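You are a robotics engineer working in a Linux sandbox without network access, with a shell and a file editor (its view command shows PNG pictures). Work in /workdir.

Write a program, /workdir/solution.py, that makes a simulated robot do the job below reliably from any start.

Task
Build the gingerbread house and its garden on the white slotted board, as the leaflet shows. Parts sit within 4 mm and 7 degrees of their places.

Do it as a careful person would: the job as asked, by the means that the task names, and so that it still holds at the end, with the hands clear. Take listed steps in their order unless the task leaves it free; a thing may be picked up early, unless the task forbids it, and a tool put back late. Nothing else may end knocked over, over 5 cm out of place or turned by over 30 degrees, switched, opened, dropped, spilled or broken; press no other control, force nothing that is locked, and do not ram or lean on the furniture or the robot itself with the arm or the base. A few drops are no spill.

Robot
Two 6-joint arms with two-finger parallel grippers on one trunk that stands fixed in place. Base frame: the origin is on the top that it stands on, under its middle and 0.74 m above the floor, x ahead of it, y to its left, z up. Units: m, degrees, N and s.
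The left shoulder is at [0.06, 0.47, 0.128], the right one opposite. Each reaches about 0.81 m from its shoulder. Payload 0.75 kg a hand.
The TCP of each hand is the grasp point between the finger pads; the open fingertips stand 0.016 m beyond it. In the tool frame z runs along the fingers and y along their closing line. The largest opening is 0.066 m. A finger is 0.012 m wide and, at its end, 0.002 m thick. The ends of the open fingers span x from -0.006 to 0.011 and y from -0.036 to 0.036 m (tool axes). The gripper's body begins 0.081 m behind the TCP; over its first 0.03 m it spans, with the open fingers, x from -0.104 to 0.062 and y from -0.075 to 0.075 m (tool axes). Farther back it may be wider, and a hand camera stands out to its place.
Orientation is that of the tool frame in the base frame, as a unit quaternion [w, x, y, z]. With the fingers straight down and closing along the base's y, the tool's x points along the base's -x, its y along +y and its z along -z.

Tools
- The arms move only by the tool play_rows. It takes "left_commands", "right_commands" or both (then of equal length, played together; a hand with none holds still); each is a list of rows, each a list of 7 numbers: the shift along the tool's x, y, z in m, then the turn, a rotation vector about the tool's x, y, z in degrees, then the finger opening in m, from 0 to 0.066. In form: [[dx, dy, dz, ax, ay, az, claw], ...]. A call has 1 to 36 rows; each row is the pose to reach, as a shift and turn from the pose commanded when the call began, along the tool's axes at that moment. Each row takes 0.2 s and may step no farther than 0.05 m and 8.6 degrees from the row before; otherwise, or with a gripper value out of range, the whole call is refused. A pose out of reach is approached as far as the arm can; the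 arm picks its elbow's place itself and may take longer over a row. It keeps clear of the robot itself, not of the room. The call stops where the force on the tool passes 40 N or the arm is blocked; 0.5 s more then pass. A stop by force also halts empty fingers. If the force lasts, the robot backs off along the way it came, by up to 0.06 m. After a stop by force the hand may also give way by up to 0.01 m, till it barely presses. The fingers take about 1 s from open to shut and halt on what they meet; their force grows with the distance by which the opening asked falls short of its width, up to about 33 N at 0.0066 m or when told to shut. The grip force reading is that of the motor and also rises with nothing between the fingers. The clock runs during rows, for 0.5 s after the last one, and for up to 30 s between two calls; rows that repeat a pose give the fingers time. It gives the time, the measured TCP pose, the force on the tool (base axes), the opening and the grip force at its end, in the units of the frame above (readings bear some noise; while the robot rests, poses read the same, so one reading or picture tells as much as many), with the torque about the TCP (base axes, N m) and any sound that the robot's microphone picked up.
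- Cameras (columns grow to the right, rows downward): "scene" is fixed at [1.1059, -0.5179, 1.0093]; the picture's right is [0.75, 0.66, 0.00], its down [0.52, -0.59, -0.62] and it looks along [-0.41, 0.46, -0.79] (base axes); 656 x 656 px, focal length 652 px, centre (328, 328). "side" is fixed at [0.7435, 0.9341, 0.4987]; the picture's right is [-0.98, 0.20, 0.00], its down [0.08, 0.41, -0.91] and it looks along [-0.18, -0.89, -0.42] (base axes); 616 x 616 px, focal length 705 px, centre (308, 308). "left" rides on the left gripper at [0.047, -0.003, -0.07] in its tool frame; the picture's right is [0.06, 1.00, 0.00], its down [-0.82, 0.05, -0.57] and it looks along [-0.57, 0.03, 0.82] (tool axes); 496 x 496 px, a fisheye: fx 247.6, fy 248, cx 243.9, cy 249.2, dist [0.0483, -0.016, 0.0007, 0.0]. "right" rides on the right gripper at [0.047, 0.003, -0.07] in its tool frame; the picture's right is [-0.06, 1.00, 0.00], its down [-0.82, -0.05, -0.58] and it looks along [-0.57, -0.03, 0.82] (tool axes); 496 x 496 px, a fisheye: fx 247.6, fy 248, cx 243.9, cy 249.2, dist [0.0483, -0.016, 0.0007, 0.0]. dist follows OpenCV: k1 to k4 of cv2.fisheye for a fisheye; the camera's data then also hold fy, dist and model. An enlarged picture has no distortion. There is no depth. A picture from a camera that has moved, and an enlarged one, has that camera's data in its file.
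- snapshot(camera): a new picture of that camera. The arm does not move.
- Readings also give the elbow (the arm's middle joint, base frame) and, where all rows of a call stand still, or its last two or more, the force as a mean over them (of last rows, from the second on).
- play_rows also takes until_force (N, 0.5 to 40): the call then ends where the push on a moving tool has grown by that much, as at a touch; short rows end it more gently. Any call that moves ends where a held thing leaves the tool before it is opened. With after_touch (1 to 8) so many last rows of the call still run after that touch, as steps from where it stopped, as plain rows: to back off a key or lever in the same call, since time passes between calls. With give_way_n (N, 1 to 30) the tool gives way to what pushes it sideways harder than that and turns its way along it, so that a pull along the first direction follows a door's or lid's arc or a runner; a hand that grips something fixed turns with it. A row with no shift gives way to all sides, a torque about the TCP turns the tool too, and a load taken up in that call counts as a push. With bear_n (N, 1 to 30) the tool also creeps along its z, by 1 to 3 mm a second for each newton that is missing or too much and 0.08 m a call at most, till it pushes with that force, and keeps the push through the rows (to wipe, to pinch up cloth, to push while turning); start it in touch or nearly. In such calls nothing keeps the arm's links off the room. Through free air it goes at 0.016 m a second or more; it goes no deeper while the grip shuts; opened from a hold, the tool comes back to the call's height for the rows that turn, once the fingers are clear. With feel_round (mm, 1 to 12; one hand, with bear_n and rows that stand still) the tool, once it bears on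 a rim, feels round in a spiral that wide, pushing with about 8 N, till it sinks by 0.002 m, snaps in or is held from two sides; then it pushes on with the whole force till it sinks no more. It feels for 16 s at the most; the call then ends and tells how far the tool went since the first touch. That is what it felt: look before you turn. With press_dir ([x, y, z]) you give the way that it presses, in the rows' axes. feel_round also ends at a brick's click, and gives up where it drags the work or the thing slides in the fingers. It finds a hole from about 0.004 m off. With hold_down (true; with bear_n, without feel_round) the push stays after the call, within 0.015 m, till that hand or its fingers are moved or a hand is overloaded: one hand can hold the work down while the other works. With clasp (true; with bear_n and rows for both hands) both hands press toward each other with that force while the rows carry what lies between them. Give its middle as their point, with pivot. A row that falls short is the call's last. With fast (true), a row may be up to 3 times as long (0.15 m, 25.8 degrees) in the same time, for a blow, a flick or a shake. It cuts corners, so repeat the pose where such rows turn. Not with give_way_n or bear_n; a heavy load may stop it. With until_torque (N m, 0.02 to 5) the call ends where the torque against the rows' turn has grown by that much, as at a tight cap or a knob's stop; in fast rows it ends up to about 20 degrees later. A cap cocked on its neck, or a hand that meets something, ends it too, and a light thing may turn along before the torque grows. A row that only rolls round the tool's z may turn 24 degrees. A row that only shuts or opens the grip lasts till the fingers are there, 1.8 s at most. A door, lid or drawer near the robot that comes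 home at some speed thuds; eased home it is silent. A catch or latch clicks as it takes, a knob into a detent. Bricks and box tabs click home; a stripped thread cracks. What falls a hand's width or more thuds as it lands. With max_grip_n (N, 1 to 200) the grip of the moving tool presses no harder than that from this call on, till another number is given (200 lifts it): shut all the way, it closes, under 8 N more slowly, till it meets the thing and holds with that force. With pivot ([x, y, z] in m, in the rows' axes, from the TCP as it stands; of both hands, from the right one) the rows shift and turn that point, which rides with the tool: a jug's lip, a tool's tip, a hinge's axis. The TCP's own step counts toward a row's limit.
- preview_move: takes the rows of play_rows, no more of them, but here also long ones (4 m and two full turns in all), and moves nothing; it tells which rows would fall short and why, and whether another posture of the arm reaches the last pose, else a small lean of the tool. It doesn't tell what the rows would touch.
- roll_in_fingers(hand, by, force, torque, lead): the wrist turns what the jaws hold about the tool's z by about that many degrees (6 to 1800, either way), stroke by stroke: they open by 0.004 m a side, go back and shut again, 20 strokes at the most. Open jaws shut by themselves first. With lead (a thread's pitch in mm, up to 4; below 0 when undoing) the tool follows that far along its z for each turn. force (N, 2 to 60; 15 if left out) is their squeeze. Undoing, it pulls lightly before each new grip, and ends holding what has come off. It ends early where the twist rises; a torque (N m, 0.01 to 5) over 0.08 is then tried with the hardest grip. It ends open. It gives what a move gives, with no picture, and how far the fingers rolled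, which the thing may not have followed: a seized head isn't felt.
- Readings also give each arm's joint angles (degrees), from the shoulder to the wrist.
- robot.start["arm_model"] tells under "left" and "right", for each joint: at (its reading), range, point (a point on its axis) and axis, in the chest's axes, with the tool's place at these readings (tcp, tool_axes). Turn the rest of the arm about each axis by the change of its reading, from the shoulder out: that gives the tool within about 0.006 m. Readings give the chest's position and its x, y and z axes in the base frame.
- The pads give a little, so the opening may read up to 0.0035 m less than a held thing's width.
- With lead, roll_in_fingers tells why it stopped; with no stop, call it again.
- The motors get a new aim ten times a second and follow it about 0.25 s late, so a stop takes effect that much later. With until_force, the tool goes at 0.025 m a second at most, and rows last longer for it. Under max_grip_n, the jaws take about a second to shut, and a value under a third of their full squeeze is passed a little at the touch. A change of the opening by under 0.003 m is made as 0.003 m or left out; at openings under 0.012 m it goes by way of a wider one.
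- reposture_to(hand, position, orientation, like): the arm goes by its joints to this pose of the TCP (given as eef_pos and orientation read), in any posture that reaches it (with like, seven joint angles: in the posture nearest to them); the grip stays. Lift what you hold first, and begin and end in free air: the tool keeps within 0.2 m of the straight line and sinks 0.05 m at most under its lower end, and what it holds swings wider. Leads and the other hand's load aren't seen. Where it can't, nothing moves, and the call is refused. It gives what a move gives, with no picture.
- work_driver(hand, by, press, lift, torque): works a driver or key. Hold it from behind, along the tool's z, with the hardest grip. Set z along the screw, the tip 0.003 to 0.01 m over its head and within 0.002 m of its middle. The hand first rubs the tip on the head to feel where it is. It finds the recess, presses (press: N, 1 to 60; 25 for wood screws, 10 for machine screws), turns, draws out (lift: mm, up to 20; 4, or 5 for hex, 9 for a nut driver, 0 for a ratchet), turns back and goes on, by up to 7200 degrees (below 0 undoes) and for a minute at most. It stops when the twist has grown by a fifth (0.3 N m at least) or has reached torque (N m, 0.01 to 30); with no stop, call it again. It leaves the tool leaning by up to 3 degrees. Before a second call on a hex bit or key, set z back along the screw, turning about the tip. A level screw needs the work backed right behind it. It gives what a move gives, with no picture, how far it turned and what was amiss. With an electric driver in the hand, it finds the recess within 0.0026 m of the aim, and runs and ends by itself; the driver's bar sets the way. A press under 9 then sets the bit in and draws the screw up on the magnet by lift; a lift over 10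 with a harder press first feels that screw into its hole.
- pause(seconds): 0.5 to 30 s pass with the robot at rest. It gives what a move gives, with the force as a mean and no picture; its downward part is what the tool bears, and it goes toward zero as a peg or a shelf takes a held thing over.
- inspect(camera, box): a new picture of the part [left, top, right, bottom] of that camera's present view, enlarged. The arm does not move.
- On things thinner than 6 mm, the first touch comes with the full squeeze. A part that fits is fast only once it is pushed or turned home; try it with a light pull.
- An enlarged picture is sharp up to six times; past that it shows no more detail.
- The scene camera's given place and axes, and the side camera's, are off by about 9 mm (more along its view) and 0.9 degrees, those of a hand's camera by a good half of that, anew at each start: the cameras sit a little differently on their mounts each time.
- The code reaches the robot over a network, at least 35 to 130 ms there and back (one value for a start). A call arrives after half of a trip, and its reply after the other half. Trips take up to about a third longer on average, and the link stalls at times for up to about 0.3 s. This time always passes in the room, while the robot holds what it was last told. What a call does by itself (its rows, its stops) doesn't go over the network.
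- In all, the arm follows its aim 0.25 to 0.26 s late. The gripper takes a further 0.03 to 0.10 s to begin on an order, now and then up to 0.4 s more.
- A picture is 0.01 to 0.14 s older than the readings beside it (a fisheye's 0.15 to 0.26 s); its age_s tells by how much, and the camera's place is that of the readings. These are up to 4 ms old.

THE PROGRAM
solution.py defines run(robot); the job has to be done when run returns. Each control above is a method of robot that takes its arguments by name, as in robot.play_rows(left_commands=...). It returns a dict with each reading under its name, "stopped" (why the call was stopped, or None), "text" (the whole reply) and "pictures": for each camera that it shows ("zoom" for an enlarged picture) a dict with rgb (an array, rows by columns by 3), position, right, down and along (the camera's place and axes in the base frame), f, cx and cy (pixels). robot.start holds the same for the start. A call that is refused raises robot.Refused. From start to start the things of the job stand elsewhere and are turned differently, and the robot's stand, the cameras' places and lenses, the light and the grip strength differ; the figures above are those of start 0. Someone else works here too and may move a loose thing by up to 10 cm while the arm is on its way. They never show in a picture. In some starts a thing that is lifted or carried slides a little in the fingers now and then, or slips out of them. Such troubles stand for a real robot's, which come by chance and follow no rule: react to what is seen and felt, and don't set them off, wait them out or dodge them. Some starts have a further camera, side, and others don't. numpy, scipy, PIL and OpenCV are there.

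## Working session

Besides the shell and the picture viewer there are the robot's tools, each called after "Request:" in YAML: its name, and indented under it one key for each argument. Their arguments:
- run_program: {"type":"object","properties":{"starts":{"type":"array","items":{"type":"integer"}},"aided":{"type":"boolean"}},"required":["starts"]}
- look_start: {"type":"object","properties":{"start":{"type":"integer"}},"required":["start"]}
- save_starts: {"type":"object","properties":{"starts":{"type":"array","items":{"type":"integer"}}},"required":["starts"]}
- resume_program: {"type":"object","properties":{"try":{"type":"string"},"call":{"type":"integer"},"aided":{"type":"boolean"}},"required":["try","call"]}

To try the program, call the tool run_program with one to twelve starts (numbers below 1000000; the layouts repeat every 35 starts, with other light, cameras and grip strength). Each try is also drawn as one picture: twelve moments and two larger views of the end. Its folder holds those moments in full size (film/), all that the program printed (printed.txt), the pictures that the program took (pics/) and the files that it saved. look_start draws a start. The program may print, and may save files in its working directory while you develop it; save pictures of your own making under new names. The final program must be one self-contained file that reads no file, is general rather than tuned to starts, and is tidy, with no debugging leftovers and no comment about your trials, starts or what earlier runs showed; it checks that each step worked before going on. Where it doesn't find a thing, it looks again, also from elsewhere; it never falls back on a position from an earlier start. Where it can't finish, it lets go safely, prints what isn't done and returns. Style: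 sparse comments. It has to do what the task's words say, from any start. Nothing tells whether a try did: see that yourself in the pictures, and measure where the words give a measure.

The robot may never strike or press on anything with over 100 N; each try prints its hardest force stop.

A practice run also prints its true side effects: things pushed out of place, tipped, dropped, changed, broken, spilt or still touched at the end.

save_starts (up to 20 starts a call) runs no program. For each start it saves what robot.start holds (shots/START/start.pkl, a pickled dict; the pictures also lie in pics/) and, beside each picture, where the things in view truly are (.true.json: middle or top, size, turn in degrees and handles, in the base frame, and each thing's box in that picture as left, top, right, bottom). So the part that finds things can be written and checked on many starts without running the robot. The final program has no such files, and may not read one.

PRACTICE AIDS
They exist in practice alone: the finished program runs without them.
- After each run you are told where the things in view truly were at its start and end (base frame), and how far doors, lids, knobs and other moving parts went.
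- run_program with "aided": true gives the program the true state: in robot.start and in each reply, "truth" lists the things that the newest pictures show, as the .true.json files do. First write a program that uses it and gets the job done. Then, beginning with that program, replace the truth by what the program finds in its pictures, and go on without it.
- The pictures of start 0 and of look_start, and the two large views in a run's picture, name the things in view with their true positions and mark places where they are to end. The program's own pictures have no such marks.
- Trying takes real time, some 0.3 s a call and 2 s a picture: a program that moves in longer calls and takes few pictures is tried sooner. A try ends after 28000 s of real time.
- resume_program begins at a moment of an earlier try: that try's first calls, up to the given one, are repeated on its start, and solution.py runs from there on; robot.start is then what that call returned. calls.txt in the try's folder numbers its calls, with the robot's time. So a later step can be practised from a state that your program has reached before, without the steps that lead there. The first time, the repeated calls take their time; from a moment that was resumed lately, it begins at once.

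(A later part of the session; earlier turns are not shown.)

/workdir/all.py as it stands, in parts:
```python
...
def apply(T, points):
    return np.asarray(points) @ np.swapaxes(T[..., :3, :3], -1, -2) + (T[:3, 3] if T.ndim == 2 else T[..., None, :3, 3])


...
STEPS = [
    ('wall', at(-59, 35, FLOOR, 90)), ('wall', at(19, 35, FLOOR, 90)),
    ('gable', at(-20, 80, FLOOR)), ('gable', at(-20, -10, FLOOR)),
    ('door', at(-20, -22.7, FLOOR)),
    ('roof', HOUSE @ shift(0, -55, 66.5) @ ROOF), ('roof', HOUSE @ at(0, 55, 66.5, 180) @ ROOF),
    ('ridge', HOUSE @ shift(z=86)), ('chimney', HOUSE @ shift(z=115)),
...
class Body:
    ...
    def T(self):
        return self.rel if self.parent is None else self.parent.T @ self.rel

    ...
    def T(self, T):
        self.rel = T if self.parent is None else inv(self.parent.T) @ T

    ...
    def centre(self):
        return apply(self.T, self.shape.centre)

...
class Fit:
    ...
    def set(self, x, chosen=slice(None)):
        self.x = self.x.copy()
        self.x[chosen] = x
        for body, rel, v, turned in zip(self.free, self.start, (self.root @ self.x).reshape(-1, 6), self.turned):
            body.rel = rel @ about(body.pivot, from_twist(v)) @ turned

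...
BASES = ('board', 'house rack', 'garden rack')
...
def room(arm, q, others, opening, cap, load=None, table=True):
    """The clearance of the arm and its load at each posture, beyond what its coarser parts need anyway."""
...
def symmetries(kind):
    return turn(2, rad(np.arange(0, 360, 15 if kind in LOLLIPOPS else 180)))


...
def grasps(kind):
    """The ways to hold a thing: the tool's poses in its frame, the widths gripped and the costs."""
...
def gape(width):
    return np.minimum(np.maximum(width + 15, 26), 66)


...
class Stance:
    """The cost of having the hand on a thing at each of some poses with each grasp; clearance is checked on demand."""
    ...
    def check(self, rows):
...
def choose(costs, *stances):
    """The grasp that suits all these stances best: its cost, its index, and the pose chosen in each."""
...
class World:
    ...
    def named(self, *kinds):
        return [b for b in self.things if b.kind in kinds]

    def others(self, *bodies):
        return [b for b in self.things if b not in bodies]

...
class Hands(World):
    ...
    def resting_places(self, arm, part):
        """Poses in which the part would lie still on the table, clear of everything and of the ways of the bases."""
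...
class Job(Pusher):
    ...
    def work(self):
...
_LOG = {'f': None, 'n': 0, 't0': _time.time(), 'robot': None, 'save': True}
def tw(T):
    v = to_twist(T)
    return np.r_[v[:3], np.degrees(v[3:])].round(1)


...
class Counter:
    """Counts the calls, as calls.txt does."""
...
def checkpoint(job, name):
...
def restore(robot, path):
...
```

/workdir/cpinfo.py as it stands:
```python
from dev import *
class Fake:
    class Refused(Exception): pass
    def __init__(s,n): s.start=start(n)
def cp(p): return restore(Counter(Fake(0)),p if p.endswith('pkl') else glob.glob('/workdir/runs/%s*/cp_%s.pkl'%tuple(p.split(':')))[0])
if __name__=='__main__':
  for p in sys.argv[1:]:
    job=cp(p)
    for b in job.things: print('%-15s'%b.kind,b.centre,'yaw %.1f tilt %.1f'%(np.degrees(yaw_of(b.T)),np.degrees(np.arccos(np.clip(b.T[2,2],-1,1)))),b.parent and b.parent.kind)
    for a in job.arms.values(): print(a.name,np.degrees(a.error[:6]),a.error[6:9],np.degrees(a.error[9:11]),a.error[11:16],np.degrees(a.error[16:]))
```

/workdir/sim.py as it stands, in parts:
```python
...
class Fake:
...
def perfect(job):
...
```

View /workdir/v/a.png

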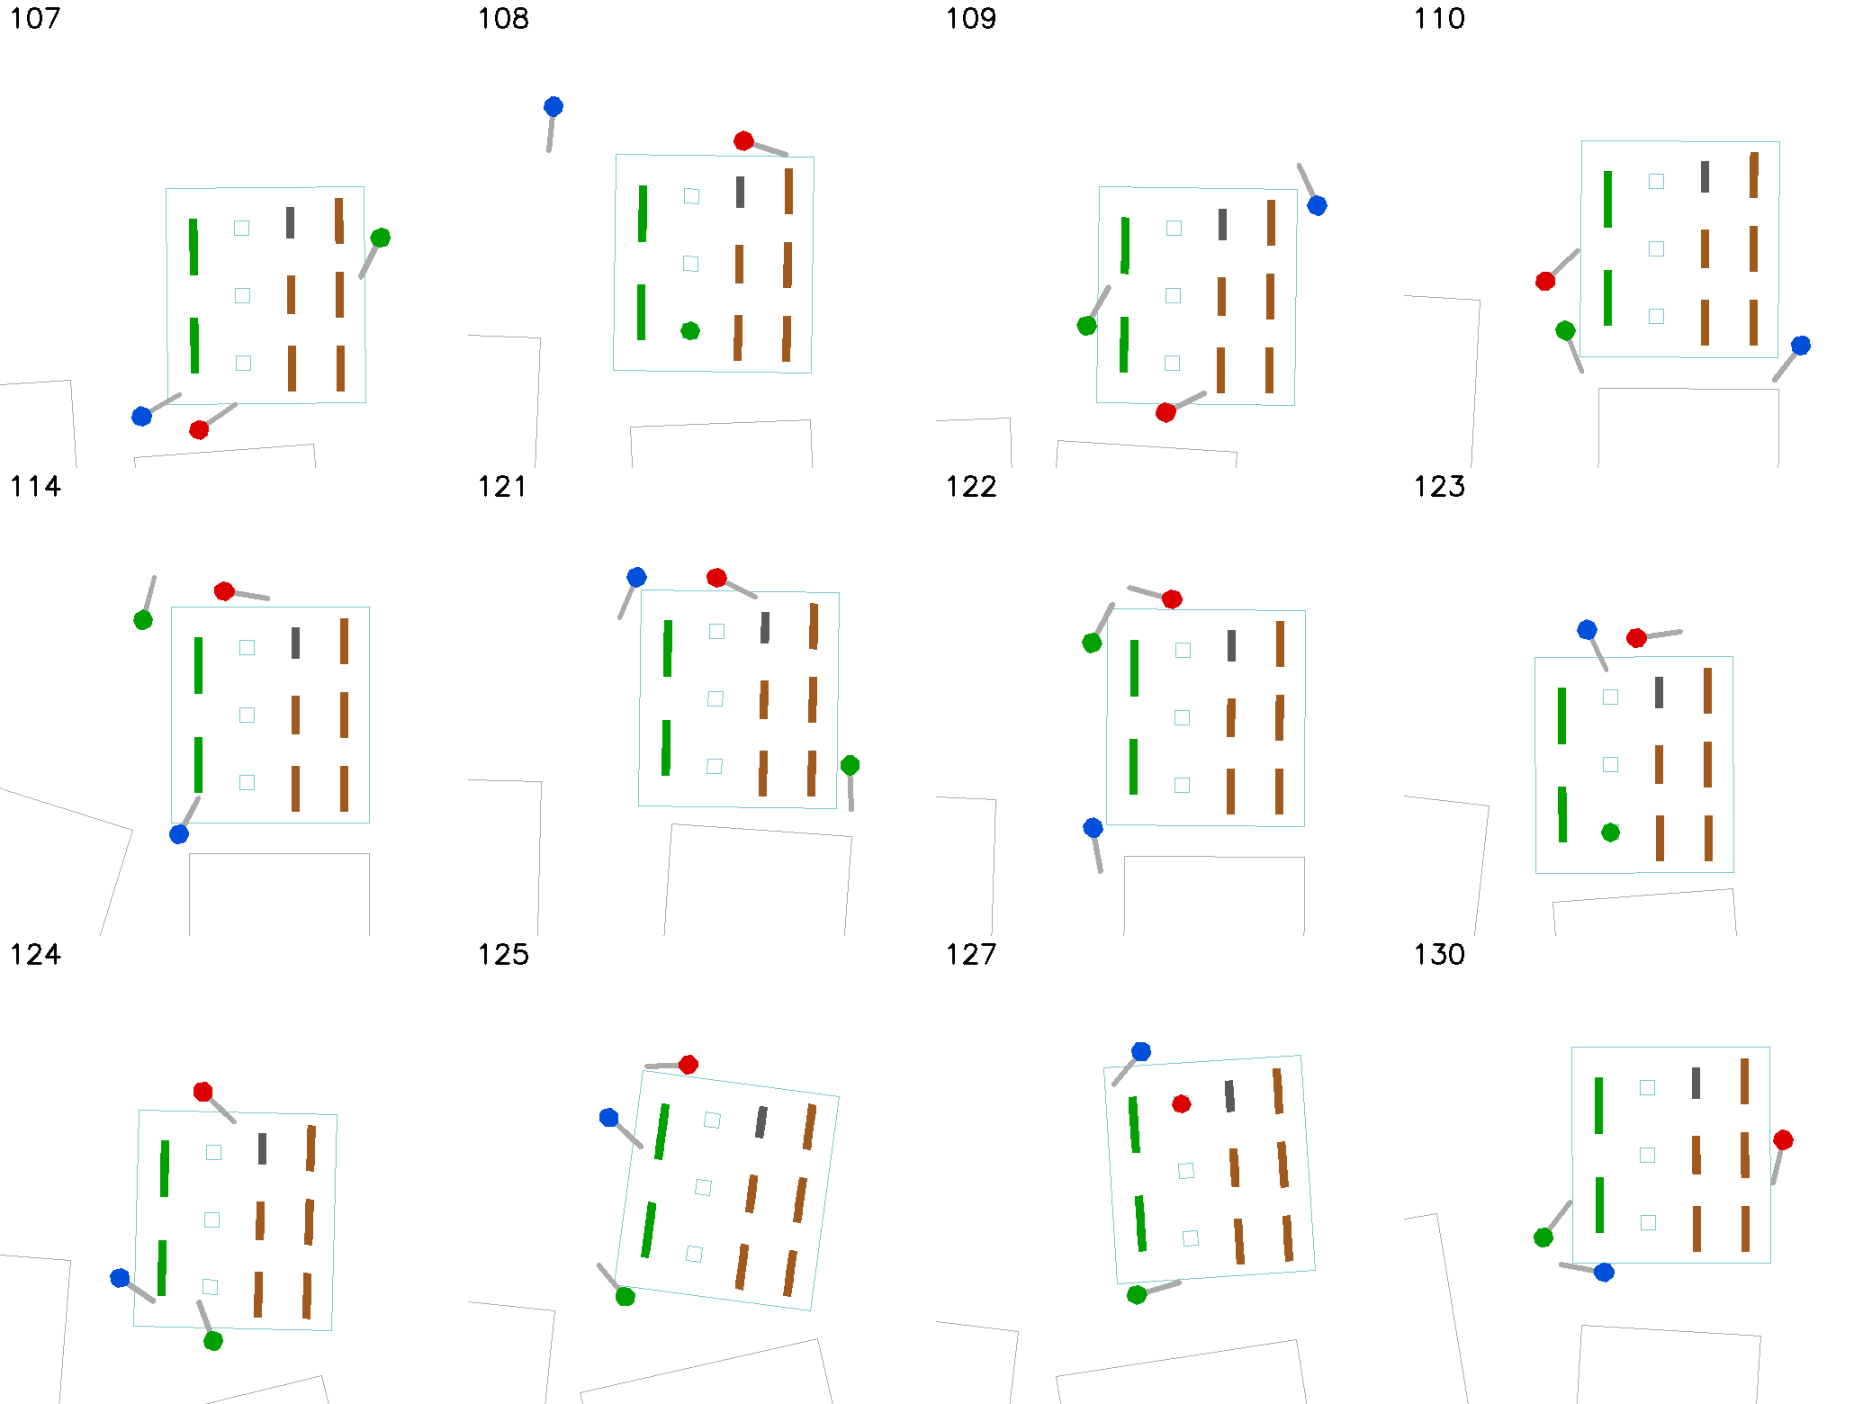

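```bash
cd /workdir && cat > t29.py <<'E'
import sys; args=sys.argv[1:]; sys.argv=sys.argv[:1]
from sim import *
import pickle
for s in args:
    job=restore(Counter(Fake(0)),'runs/018_start%s/cp_survey.pkl'%s); perfect(job)
    dev.log=lambda *a,**k:None
    try: job.work()
    except Exception as e:
        tb=e.__traceback__
        while tb.tb_next: tb=tb.tb_next
        L=tb.tb_frame.f_locals; part,arm=L['part'],L['arm']
        tools,widths,costs=grasps(part.kind); turns=symmetries(part.kind)
        st=Stance(arm,part.T@turns,tools,widths,job.things,40); ok=np.isfinite(st.cost)
        q=st.q[ok][:,:3]
        out=[]
        for g in (gape(widths[0]),widths[0]+9):
            free=room(arm,q.reshape(-1,6),job.things,g,9).reshape(-1,3).min(1) if len(q) else np.array([-99]); out.append((int(g),round(float(free.max()),1),int((free>1).sum())))
        print(s,e,part.centre,'reach',ok.sum(),out,'places',len(job.resting_places(arm,part)),flush=True)
        for b in job.things:
            if b.kind in BASES+('leaflet',) or b.kind==part.kind: print('     ',b.kind,tw(b.T))
        _LOG['save']=True
        for a in job.arms.values(): del a.follow,a.grip
        for k in ('observe','glance','overview','zoom','lose','tell_sides','audit','inspect','persist'): delattr(job,k)
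        checkpoint(job,'fail'+s); _LOG['save']=False
E
(python3 t29.py 107 108 109 114 121 122 > v/A.txt 2>&1 &); python3 t29.py 110 123 125 127 130 > v/B.txt 2>&1; sleep 8; cat v/A.txt v/B.txt | sed -E 's/ +/ /g'; mkdir -p cps; mv cp_fail* cps/
```

```text
107 the blue lollipop cannot be set aside [394.5 148.06 7.52] reach 121 [(37, 5.5, 74), (31, 5.5, 89)] places 48
 garden rack [462. 459.3 0. 0. 0. 1. ]
 house rack [ 475. -502.8 0. 0. 0. 4.3]
 board [ 433.9 -189.7 0. 0. 0. 94.9]
 leaflet [310.7 -30.8 0. 0. 0. 3.6]
 blue lollipop [ 420.8 163.3 2.3 99.8 26.9 -118.3]
Traceback (most recent call last):
 File "/workdir/t29.py", line 7, in <module>
 try: job.work()
 ~~~~~~~~^^
 File "/workdir/all.py", line 2185, in work
 self.build(left, GARDEN)
 ~~~~~~~~~~^^^^^^^^^^^^^^
 File "/workdir/all.py", line 2156, in build
 self.persist(self.slide, self.named('board')[0], self.benches[arm], 15)
 ~~~~~~~~~~~~^^^^^^^^^^^^^^^^^^^^^^^^^^^^^^^^^^^^^^^^^^^^^^^^^^^^^^^^^^^
 File "/workdir/sim.py", line 18, in <lambda>
 job.lose=lose; job.tell_sides=job.audit=lambda *a:None; job.inspect=job.withdraw; job.persist=lambda f,*a:f(*a)
 ~^^^^
 File "/workdir/all.py", line 2027, in slide
 self.stow(part)
 ~~~~~~~~~^^^^^^
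 File "/workdir/all.py", line 2017, in stow
 self.set_aside(arm, part, self.detour(arm, part))
 ~~~~~~~~~~~~~~^^^^^^^^^^^^^^^^^^^^^^^^^^^^^^^^^^^
 File "/workdir/all.py", line 1615, in set_aside
 raise Interrupted('the %s cannot be set aside' % part.kind)
dev.Interrupted: the blue lollipop cannot be set aside

During handling of the above exception, another exception occurred:

Traceback (most recent call last):
 File "/workdir/t29.py", line 21, in <module>
 _LOG['save']=True
 ^^^^
NameError: name '_LOG' is not defined
110 the blue lollipop cannot be brought to its place [600. 340. 7.52] reach 83 [(37, 5.5, 57), (31, 5.5, 65)] places 48
 garden rack [460.3 511.6 0. 0. 0. 2.2]
 house rack [ 472.2 -474.9 0. 0. 0. 3.7]
 board [445.2 230. 0. 0. 0. 89.8]
 leaflet [292.7 58.1 0. 0. 0. -3. ]
 blue lollipop [600. 309.6 2.3 -55.2 72. 85.3]
Traceback (most recent call last):
 File "/workdir/t29.py", line 7, in <module>
 try: job.work()
 ~~~~~~~~^^
 File "/workdir/all.py", line 2185, in work
 self.build(left, GARDEN)
 ~~~~~~~~~~^^^^^^^^^^^^^^
 File "/workdir/all.py", line 2163, in build
 self.persist(self.step, arm, i)
 ~~~~~~~~~~~~^^^^^^^^^^^^^^^^^^^
 File "/workdir/sim.py", line 18, in <lambda>
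 job.lose=lose; job.tell_sides=job.audit=lambda *a:None; job.inspect=job.withdraw; job.persist=lambda f,*a:f(*a)
 ~^^^^
 File "/workdir/all.py", line 2139, in step
 self.fetch(arm, part, board, seat[None])
 ~~~~~~~~~~^^^^^^^^^^^^^^^^^^^^^^^^^^^^^^
 File "/workdir/all.py", line 1631, in fetch
 raise Interrupted('the %s cannot be brought to its place' % part.kind)
dev.Interrupted: the blue lollipop cannot be brought to its place

During handling of the above exception, another exception occurred:

Traceback (most recent call last):
 File "/workdir/t29.py", line 21, in <module>
 _LOG['save']=True
 ^^^^
NameError: name '_LOG' is not definedmv: cannot stat 'cp_fail*': No such file or directory
```

```bash
cd /workdir && sed -i "s/_LOG\['save'\]/dev._LOG['save']/g" t29.py && (python3 t29.py 107 108 109 114 121 122 > v/A.txt 2>&1 &); python3 t29.py 110 123 125 127 130 > v/B.txt 2>&1; sleep 12; cat v/A.txt v/B.txt | sed -E 's/ +/ /g' | grep -v -E 'house rack'; mkdir -p cps; mv cp_fail* cps/
```

```text
107 the blue lollipop cannot be set aside [394.5 148.06 7.52] reach 121 [(37, 5.5, 74), (31, 5.5, 89)] places 48
 garden rack [462. 459.3 0. 0. 0. 1. ]
 board [ 433.9 -189.7 0. 0. 0. 94.9]
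 leaflet [310.7 -30.8 0. 0. 0. 3.6]
 blue lollipop [ 420.8 163.3 2.3 99.8 26.9 -118.3]
108 the red lollipop cannot be set aside [545.54 437.38 13.65] reach 110 [(37, 1.3, 1), (31, 2.4, 8)] places 40
 garden rack [492.8 307.2 0. 0. 0. -0.8]
 board [506.1 -4.9 0. 0. 0. 92.4]
 leaflet [292.1 16. 0. 0. 0. -2. ]
 red lollipop [ 574.6 427.8 17.6 -125.5 21. 110.5]
109 the blue lollipop cannot be brought to its place [600. 320. 7.52] reach 79 [(37, 5.5, 54), (31, 5.5, 62)] places 48
 garden rack [463.4 498.4 0. 0. 0. 0.3]
 board [433.5 209.9 0. 0. 0. 85.6]
 leaflet [307.5 -72.7 0. 0. 0. 1.5]
 blue lollipop [600. 289.6 2.3 -62.1 62.1 73.6]
114 the red lollipop cannot be set aside [488.89 460.11 7.86] reach 111 [(37, 0.2, 0), (31, 1.4, 4)] places 48
 garden rack [520.2 325.7 0. 0. 0. -0. ]
 board [529.7 36.6 -0. 0. 0. 90. ]
 leaflet [305.4 -1.3 0. 0. 0. -17.2]
 red lollipop [ 519. 455.1 3.2 -104.7 -8.7 118.6]
121 the red lollipop cannot be set aside [513.65 469.51 16.15] reach 98 [(37, 1.6, 3), (31, 2.5, 8)] places 38
 garden rack [520.6 343.7 0. 0. 0. -0.8]
 board [536.7 63. 0. 0. 0. 86. ]
 leaflet [296.4 42.7 0. 0. 0. -1.3]
 red lollipop [ 540.3 456. 23.8 -127.6 37.4 101.3]
122 the red lollipop cannot be set aside [462.09 459.72 7.57] reach 110 [(37, -0.6, 0), (31, -0.9, 0)] places 48
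 garden rack [519.4 323. -0. 0. 0. -0.3]
 board [528. 33.4 0. 0. 0. 89.8]
 leaflet [280.6 23.6 0. 0. 0. -1.5]
 red lollipop [432.7 467.7 2.4 8.1 80.3 -15.7]
110 the blue lollipop cannot be brought to its place [600. 340. 7.52] reach 83 [(37, 5.5, 57), (31, 5.5, 65)] places 48
 garden rack [460.3 511.6 0. 0. 0. 2.2]
 board [445.2 230. 0. 0. 0. 89.8]
 leaflet [292.7 58.1 0. 0. 0. -3. ]
 blue lollipop [600. 309.6 2.3 -55.2 72. 85.3]
123 the chimney cannot be brought to its place [ 260. -280. 12.] reach 42 [(38, 6.9, 13), (32, 4.6, 13)] places 144
 garden rack [474.6 480. 0. 0. 0. 0.2]
 board [ 425.3 -170.1 0. 0. 0. 93.7]
 leaflet [291.2 16.9 0. 0. 0. -6.4]
 chimney [ 268.2 -294.3 12. -90.7 52.4 90.7]
125 the red lollipop cannot be set aside [445.3 456.76 18.58] reach 83 [(37, 0.4, 0), (31, -0.3, 0)] places 42
 garden rack [507. 317.7 -0. 0. 0. -7.6]
 board [ 498.1 25.3 0. -0. -0. -167.2]
 leaflet [294.7 -24.1 0. 0. 0. -5.9]
 red lollipop [416.6 455.6 29.9 -3.2 111.5 0.9]
127 the blue lollipop cannot be set aside [434.87 456.88 17.04] reach 97 [(37, 4.3, 20), (31, 4.5, 28)] places 48
 garden rack [523.2 341.1 0. 0. 0. 3.8]
 board [501.9 33.1 0. 0. 0. 8.7]
 leaflet [287.2 -47.1 0. 0. 0. -6.5]
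 blue lollipop [415.9 434.3 26.1 -47.7 98.4 33.2]
130 the chimney cannot be brought to its place [ 679.85 -162.06 12.3 ] reach 0 [(38, -99.0, 0), (32, -99.0, 0)] places 144
 garden rack [463.2 497.9 0. 0. 0. -0.4]
 board [ 430.9 -148.7 0. 0. 0. 87.4]
 leaflet [289.4 86.2 0. 0. 0. 9.2]
 chimney [ 663.8 -165.7 12.1 60.3 78.8 77.4]
```

```bash
cd /workdir && cat > t30.py <<'E'
from cpinfo import *
for s,kind,an in (('107','blue lollipop','left'),('127','blue lollipop','left'),('109','blue lollipop','left'),('123','chimney','right')):
    job=cp('cps/cp_fail%s.pkl'%s); part=job.named(kind)[0]; arm=job.arms[an]
    tools,widths,costs=grasps(kind); turns=symmetries(kind); places=job.resting_places(arm,part)
    print(s,len(tools),np.unique(apply(places,part.shape.centre[None])[:,0,:2].round(),axis=0).tolist())
    t=time.time(); there=Stance(arm,(places[:,None]@turns).reshape(-1,4,4),tools,widths,job.others(part),39); print('t',time.time()-t,'finite',np.isfinite(there.cost).sum())
    now=Stance(arm,part.T@turns,tools,widths,job.things,40)
    t=time.time(); print(choose(costs,now,there),time.time()-t, 'checked',(there.checked&np.isfinite(there.cost)).sum())
    again=Stance(arm,(places[:,None]@turns).reshape(-1,4,4),tools,widths,[],40)
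    again.cost[(places[:, None] @ turns @ tools[:, None, None]).reshape(len(tools), -1, 4, 4)[..., 2, 2] > -.62] = np.inf
    print((again.cost + costs[:, None]).min(0).reshape(len(places), -1).min(1))
    step=[i for i,(k,_) in enumerate(STEPS) if k==kind][0]
    g=Stance(arm,job.benches[arm]@STEPS[step][1]@turns,tools,widths,job.others(part),40)
    for _ in range(24): g.check(np.flatnonzero(np.isfinite(g.cost.min(1))))
    for i in np.flatnonzero(np.isfinite(g.cost.min(1)))[:0]: print('   goal',i,np.degrees(np.arccos(-tools[i][2,2])).round(),costs[i].round(1),g.cost[i].min().round(1),now.cost[i].min().round(1))
    print('goal tilts',sorted(set(np.degrees(np.arccos(-tools[np.isfinite(g.cost.min(1))][:,2,2])).round())),'now',sorted(set(np.degrees(np.arccos(-tools[np.isfinite(now.cost.min(1))][:,2,2])).round())))
E
python3 t30.py | sed -E 's/ +/ /g'
```

```text
107 87 [[250.0, 240.0], [250.0, 300.0], [290.0, 360.0], [290.0, 420.0]]
t 0.802649736404419 finite 4419
(inf, 0, 0, 0) 1.49041748046875 checked 304
[0.7 0.7 1.38 1.7 2.17 2.08 1.58 1.1 0.7 0.7 0.7 0.7 0.7 0.81 1.64 2.21 2.8 3.01 2.43 1.8 1.02 0.7 0.7 0.7 0.7 0.7 1.07 1.8 2.41 2.94 2.68 2.09 1.57 0.75 0.7 0.7 0.7 0.7 0.95 1.85 2.53 3.15 3.21 2.72 2.04 1.22 0.72 0.7 ]
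goal tilts [np.float64(10.0), np.float64(20.0), np.float64(30.0), np.float64(40.0), np.float64(50.0), np.float64(60.0), np.float64(70.0), np.float64(80.0)] now [np.float64(50.0), np.float64(60.0), np.float64(70.0), np.float64(80.0), np.float64(90.0), np.float64(100.0), np.float64(110.0)]
127 87 [[240.0, 260.0], [300.0, 340.0], [300.0, 400.0], [300.0, 520.0]]
t 0.6210236549377441 finite 4311
(inf, 0, 0, 0) 1.0939090251922607 checked 459
[0.7 0.7 1.09 1.75 2.33 2.75 2.35 1.76 1.15 0.7 0.7 0.7 0.7 0.82 1.55 2.12 2.63 2.4 1.85 1.39 0.71 0.7 0.7 0.7 0.7 0.7 1.06 1.89 2.57 3.15 3.13 2.49 1.82 0.97 0.7 0.7 0.7 0.7 0.71 1.17 2.01 2.7 3.24 3.24 2.58 1.89 1.01 0.7 ]
goal tilts [np.float64(10.0), np.float64(20.0), np.float64(30.0), np.float64(40.0), np.float64(50.0), np.float64(60.0), np.float64(70.0), np.float64(80.0)] now [np.float64(60.0), np.float64(70.0), np.float64(80.0), np.float64(90.0), np.float64(100.0), np.float64(110.0)]
109 87 [[290.0, 420.0], [290.0, 520.0], [380.0, 10.0], [600.0, 320.0]]
t 0.5776145458221436 finite 3608
(inf, 0, 0, 0) 1.546069860458374 checked 358
[0.7 0.7 0.99 1.92 2.62 3.27 3.24 2.68 1.98 1.22 0.72 0.7 0.7 0.7 0.71 1.11 2.01 2.7 3.23 3.23 2.56 1.86 1.04 0.7 1.67 1.36 0.7 0.7 1.36 1.05 0.7 1.36 1.42 1.96 2.87 2.32 2.88 1.8 1.36 0.72 0.7 1.17 1.22 0.7 0.7 1.36 1.83 2.93]
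goal tilts [np.float64(10.0), np.float64(20.0), np.float64(30.0)] now [np.float64(50.0), np.float64(60.0), np.float64(70.0), np.float64(80.0), np.float64(90.0), np.float64(100.0), np.float64(110.0)]
123 126 [[260.0, -520.0], [260.0, -400.0], [260.0, -340.0], [260.0, -280.0]]
t 0.25760722160339355 finite 7482
(np.float64(3.1077876081017086), np.int64(39), np.int64(1), np.int64(57)) 0.31388258934020996 checked 29
[0.11 0.1 0.1 0.11 0.1 0.1 0.11 0.1 0.1 0.11 0.1 0.1 2.86 1.19 0.44 0.69 0.76 0.76 0.69 0.44 1.18 2.83 2.85 2.86 0.69 0.76 0.76 0.69 0.44 1.18 2.83 2.85 2.86 2.86 1.19 0.44 0.26 0.22 0.25 0.26 0.22 0.25 0.26 0.22 0.25 0.26 0.22 0.25 3.73
 1.29 0.52 0.69 0.69 0.69 0.71 0.84 2.88 3.53 3.44 3.5 0.69 0.69 0.69 0.71 0.84 2.88 3.53 3.44 3.5 3.73 1.29 0.52 0.39 0.36 0.5 0.39 0.36 0.5 0.39 0.36 0.5 0.39 0.36 0.5 3.27 1.15 0.83 0.69 0.69 0.74 0.88 2.13 4.35 4.12 4.09 4.27 0.69 0.69
 0.74 0.88 2.13 4.35 4.12 4.09 4.27 3.27 1.15 0.83 0.46 0.6 0.47 0.46 0.6 0.47 0.46 0.6 0.47 0.46 0.6 0.47 1.25 0.87 0.71 0.7 0.83 1.11 2.65 4.58 4.35 4.34 4.56 3.16 0.7 0.83 1.11 2.65 4.58 4.35 4.34 4.56 3.16 1.25 0.87 0.71]
goal tilts [np.float64(0.0), np.float64(10.0), np.float64(20.0), np.float64(30.0), np.float64(40.0), np.float64(50.0), np.float64(60.0), np.float64(70.0), np.float64(80.0), np.float64(90.0), np.float64(100.0)] now [np.float64(70.0), np.float64(80.0), np.float64(90.0), np.float64(100.0)]
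```

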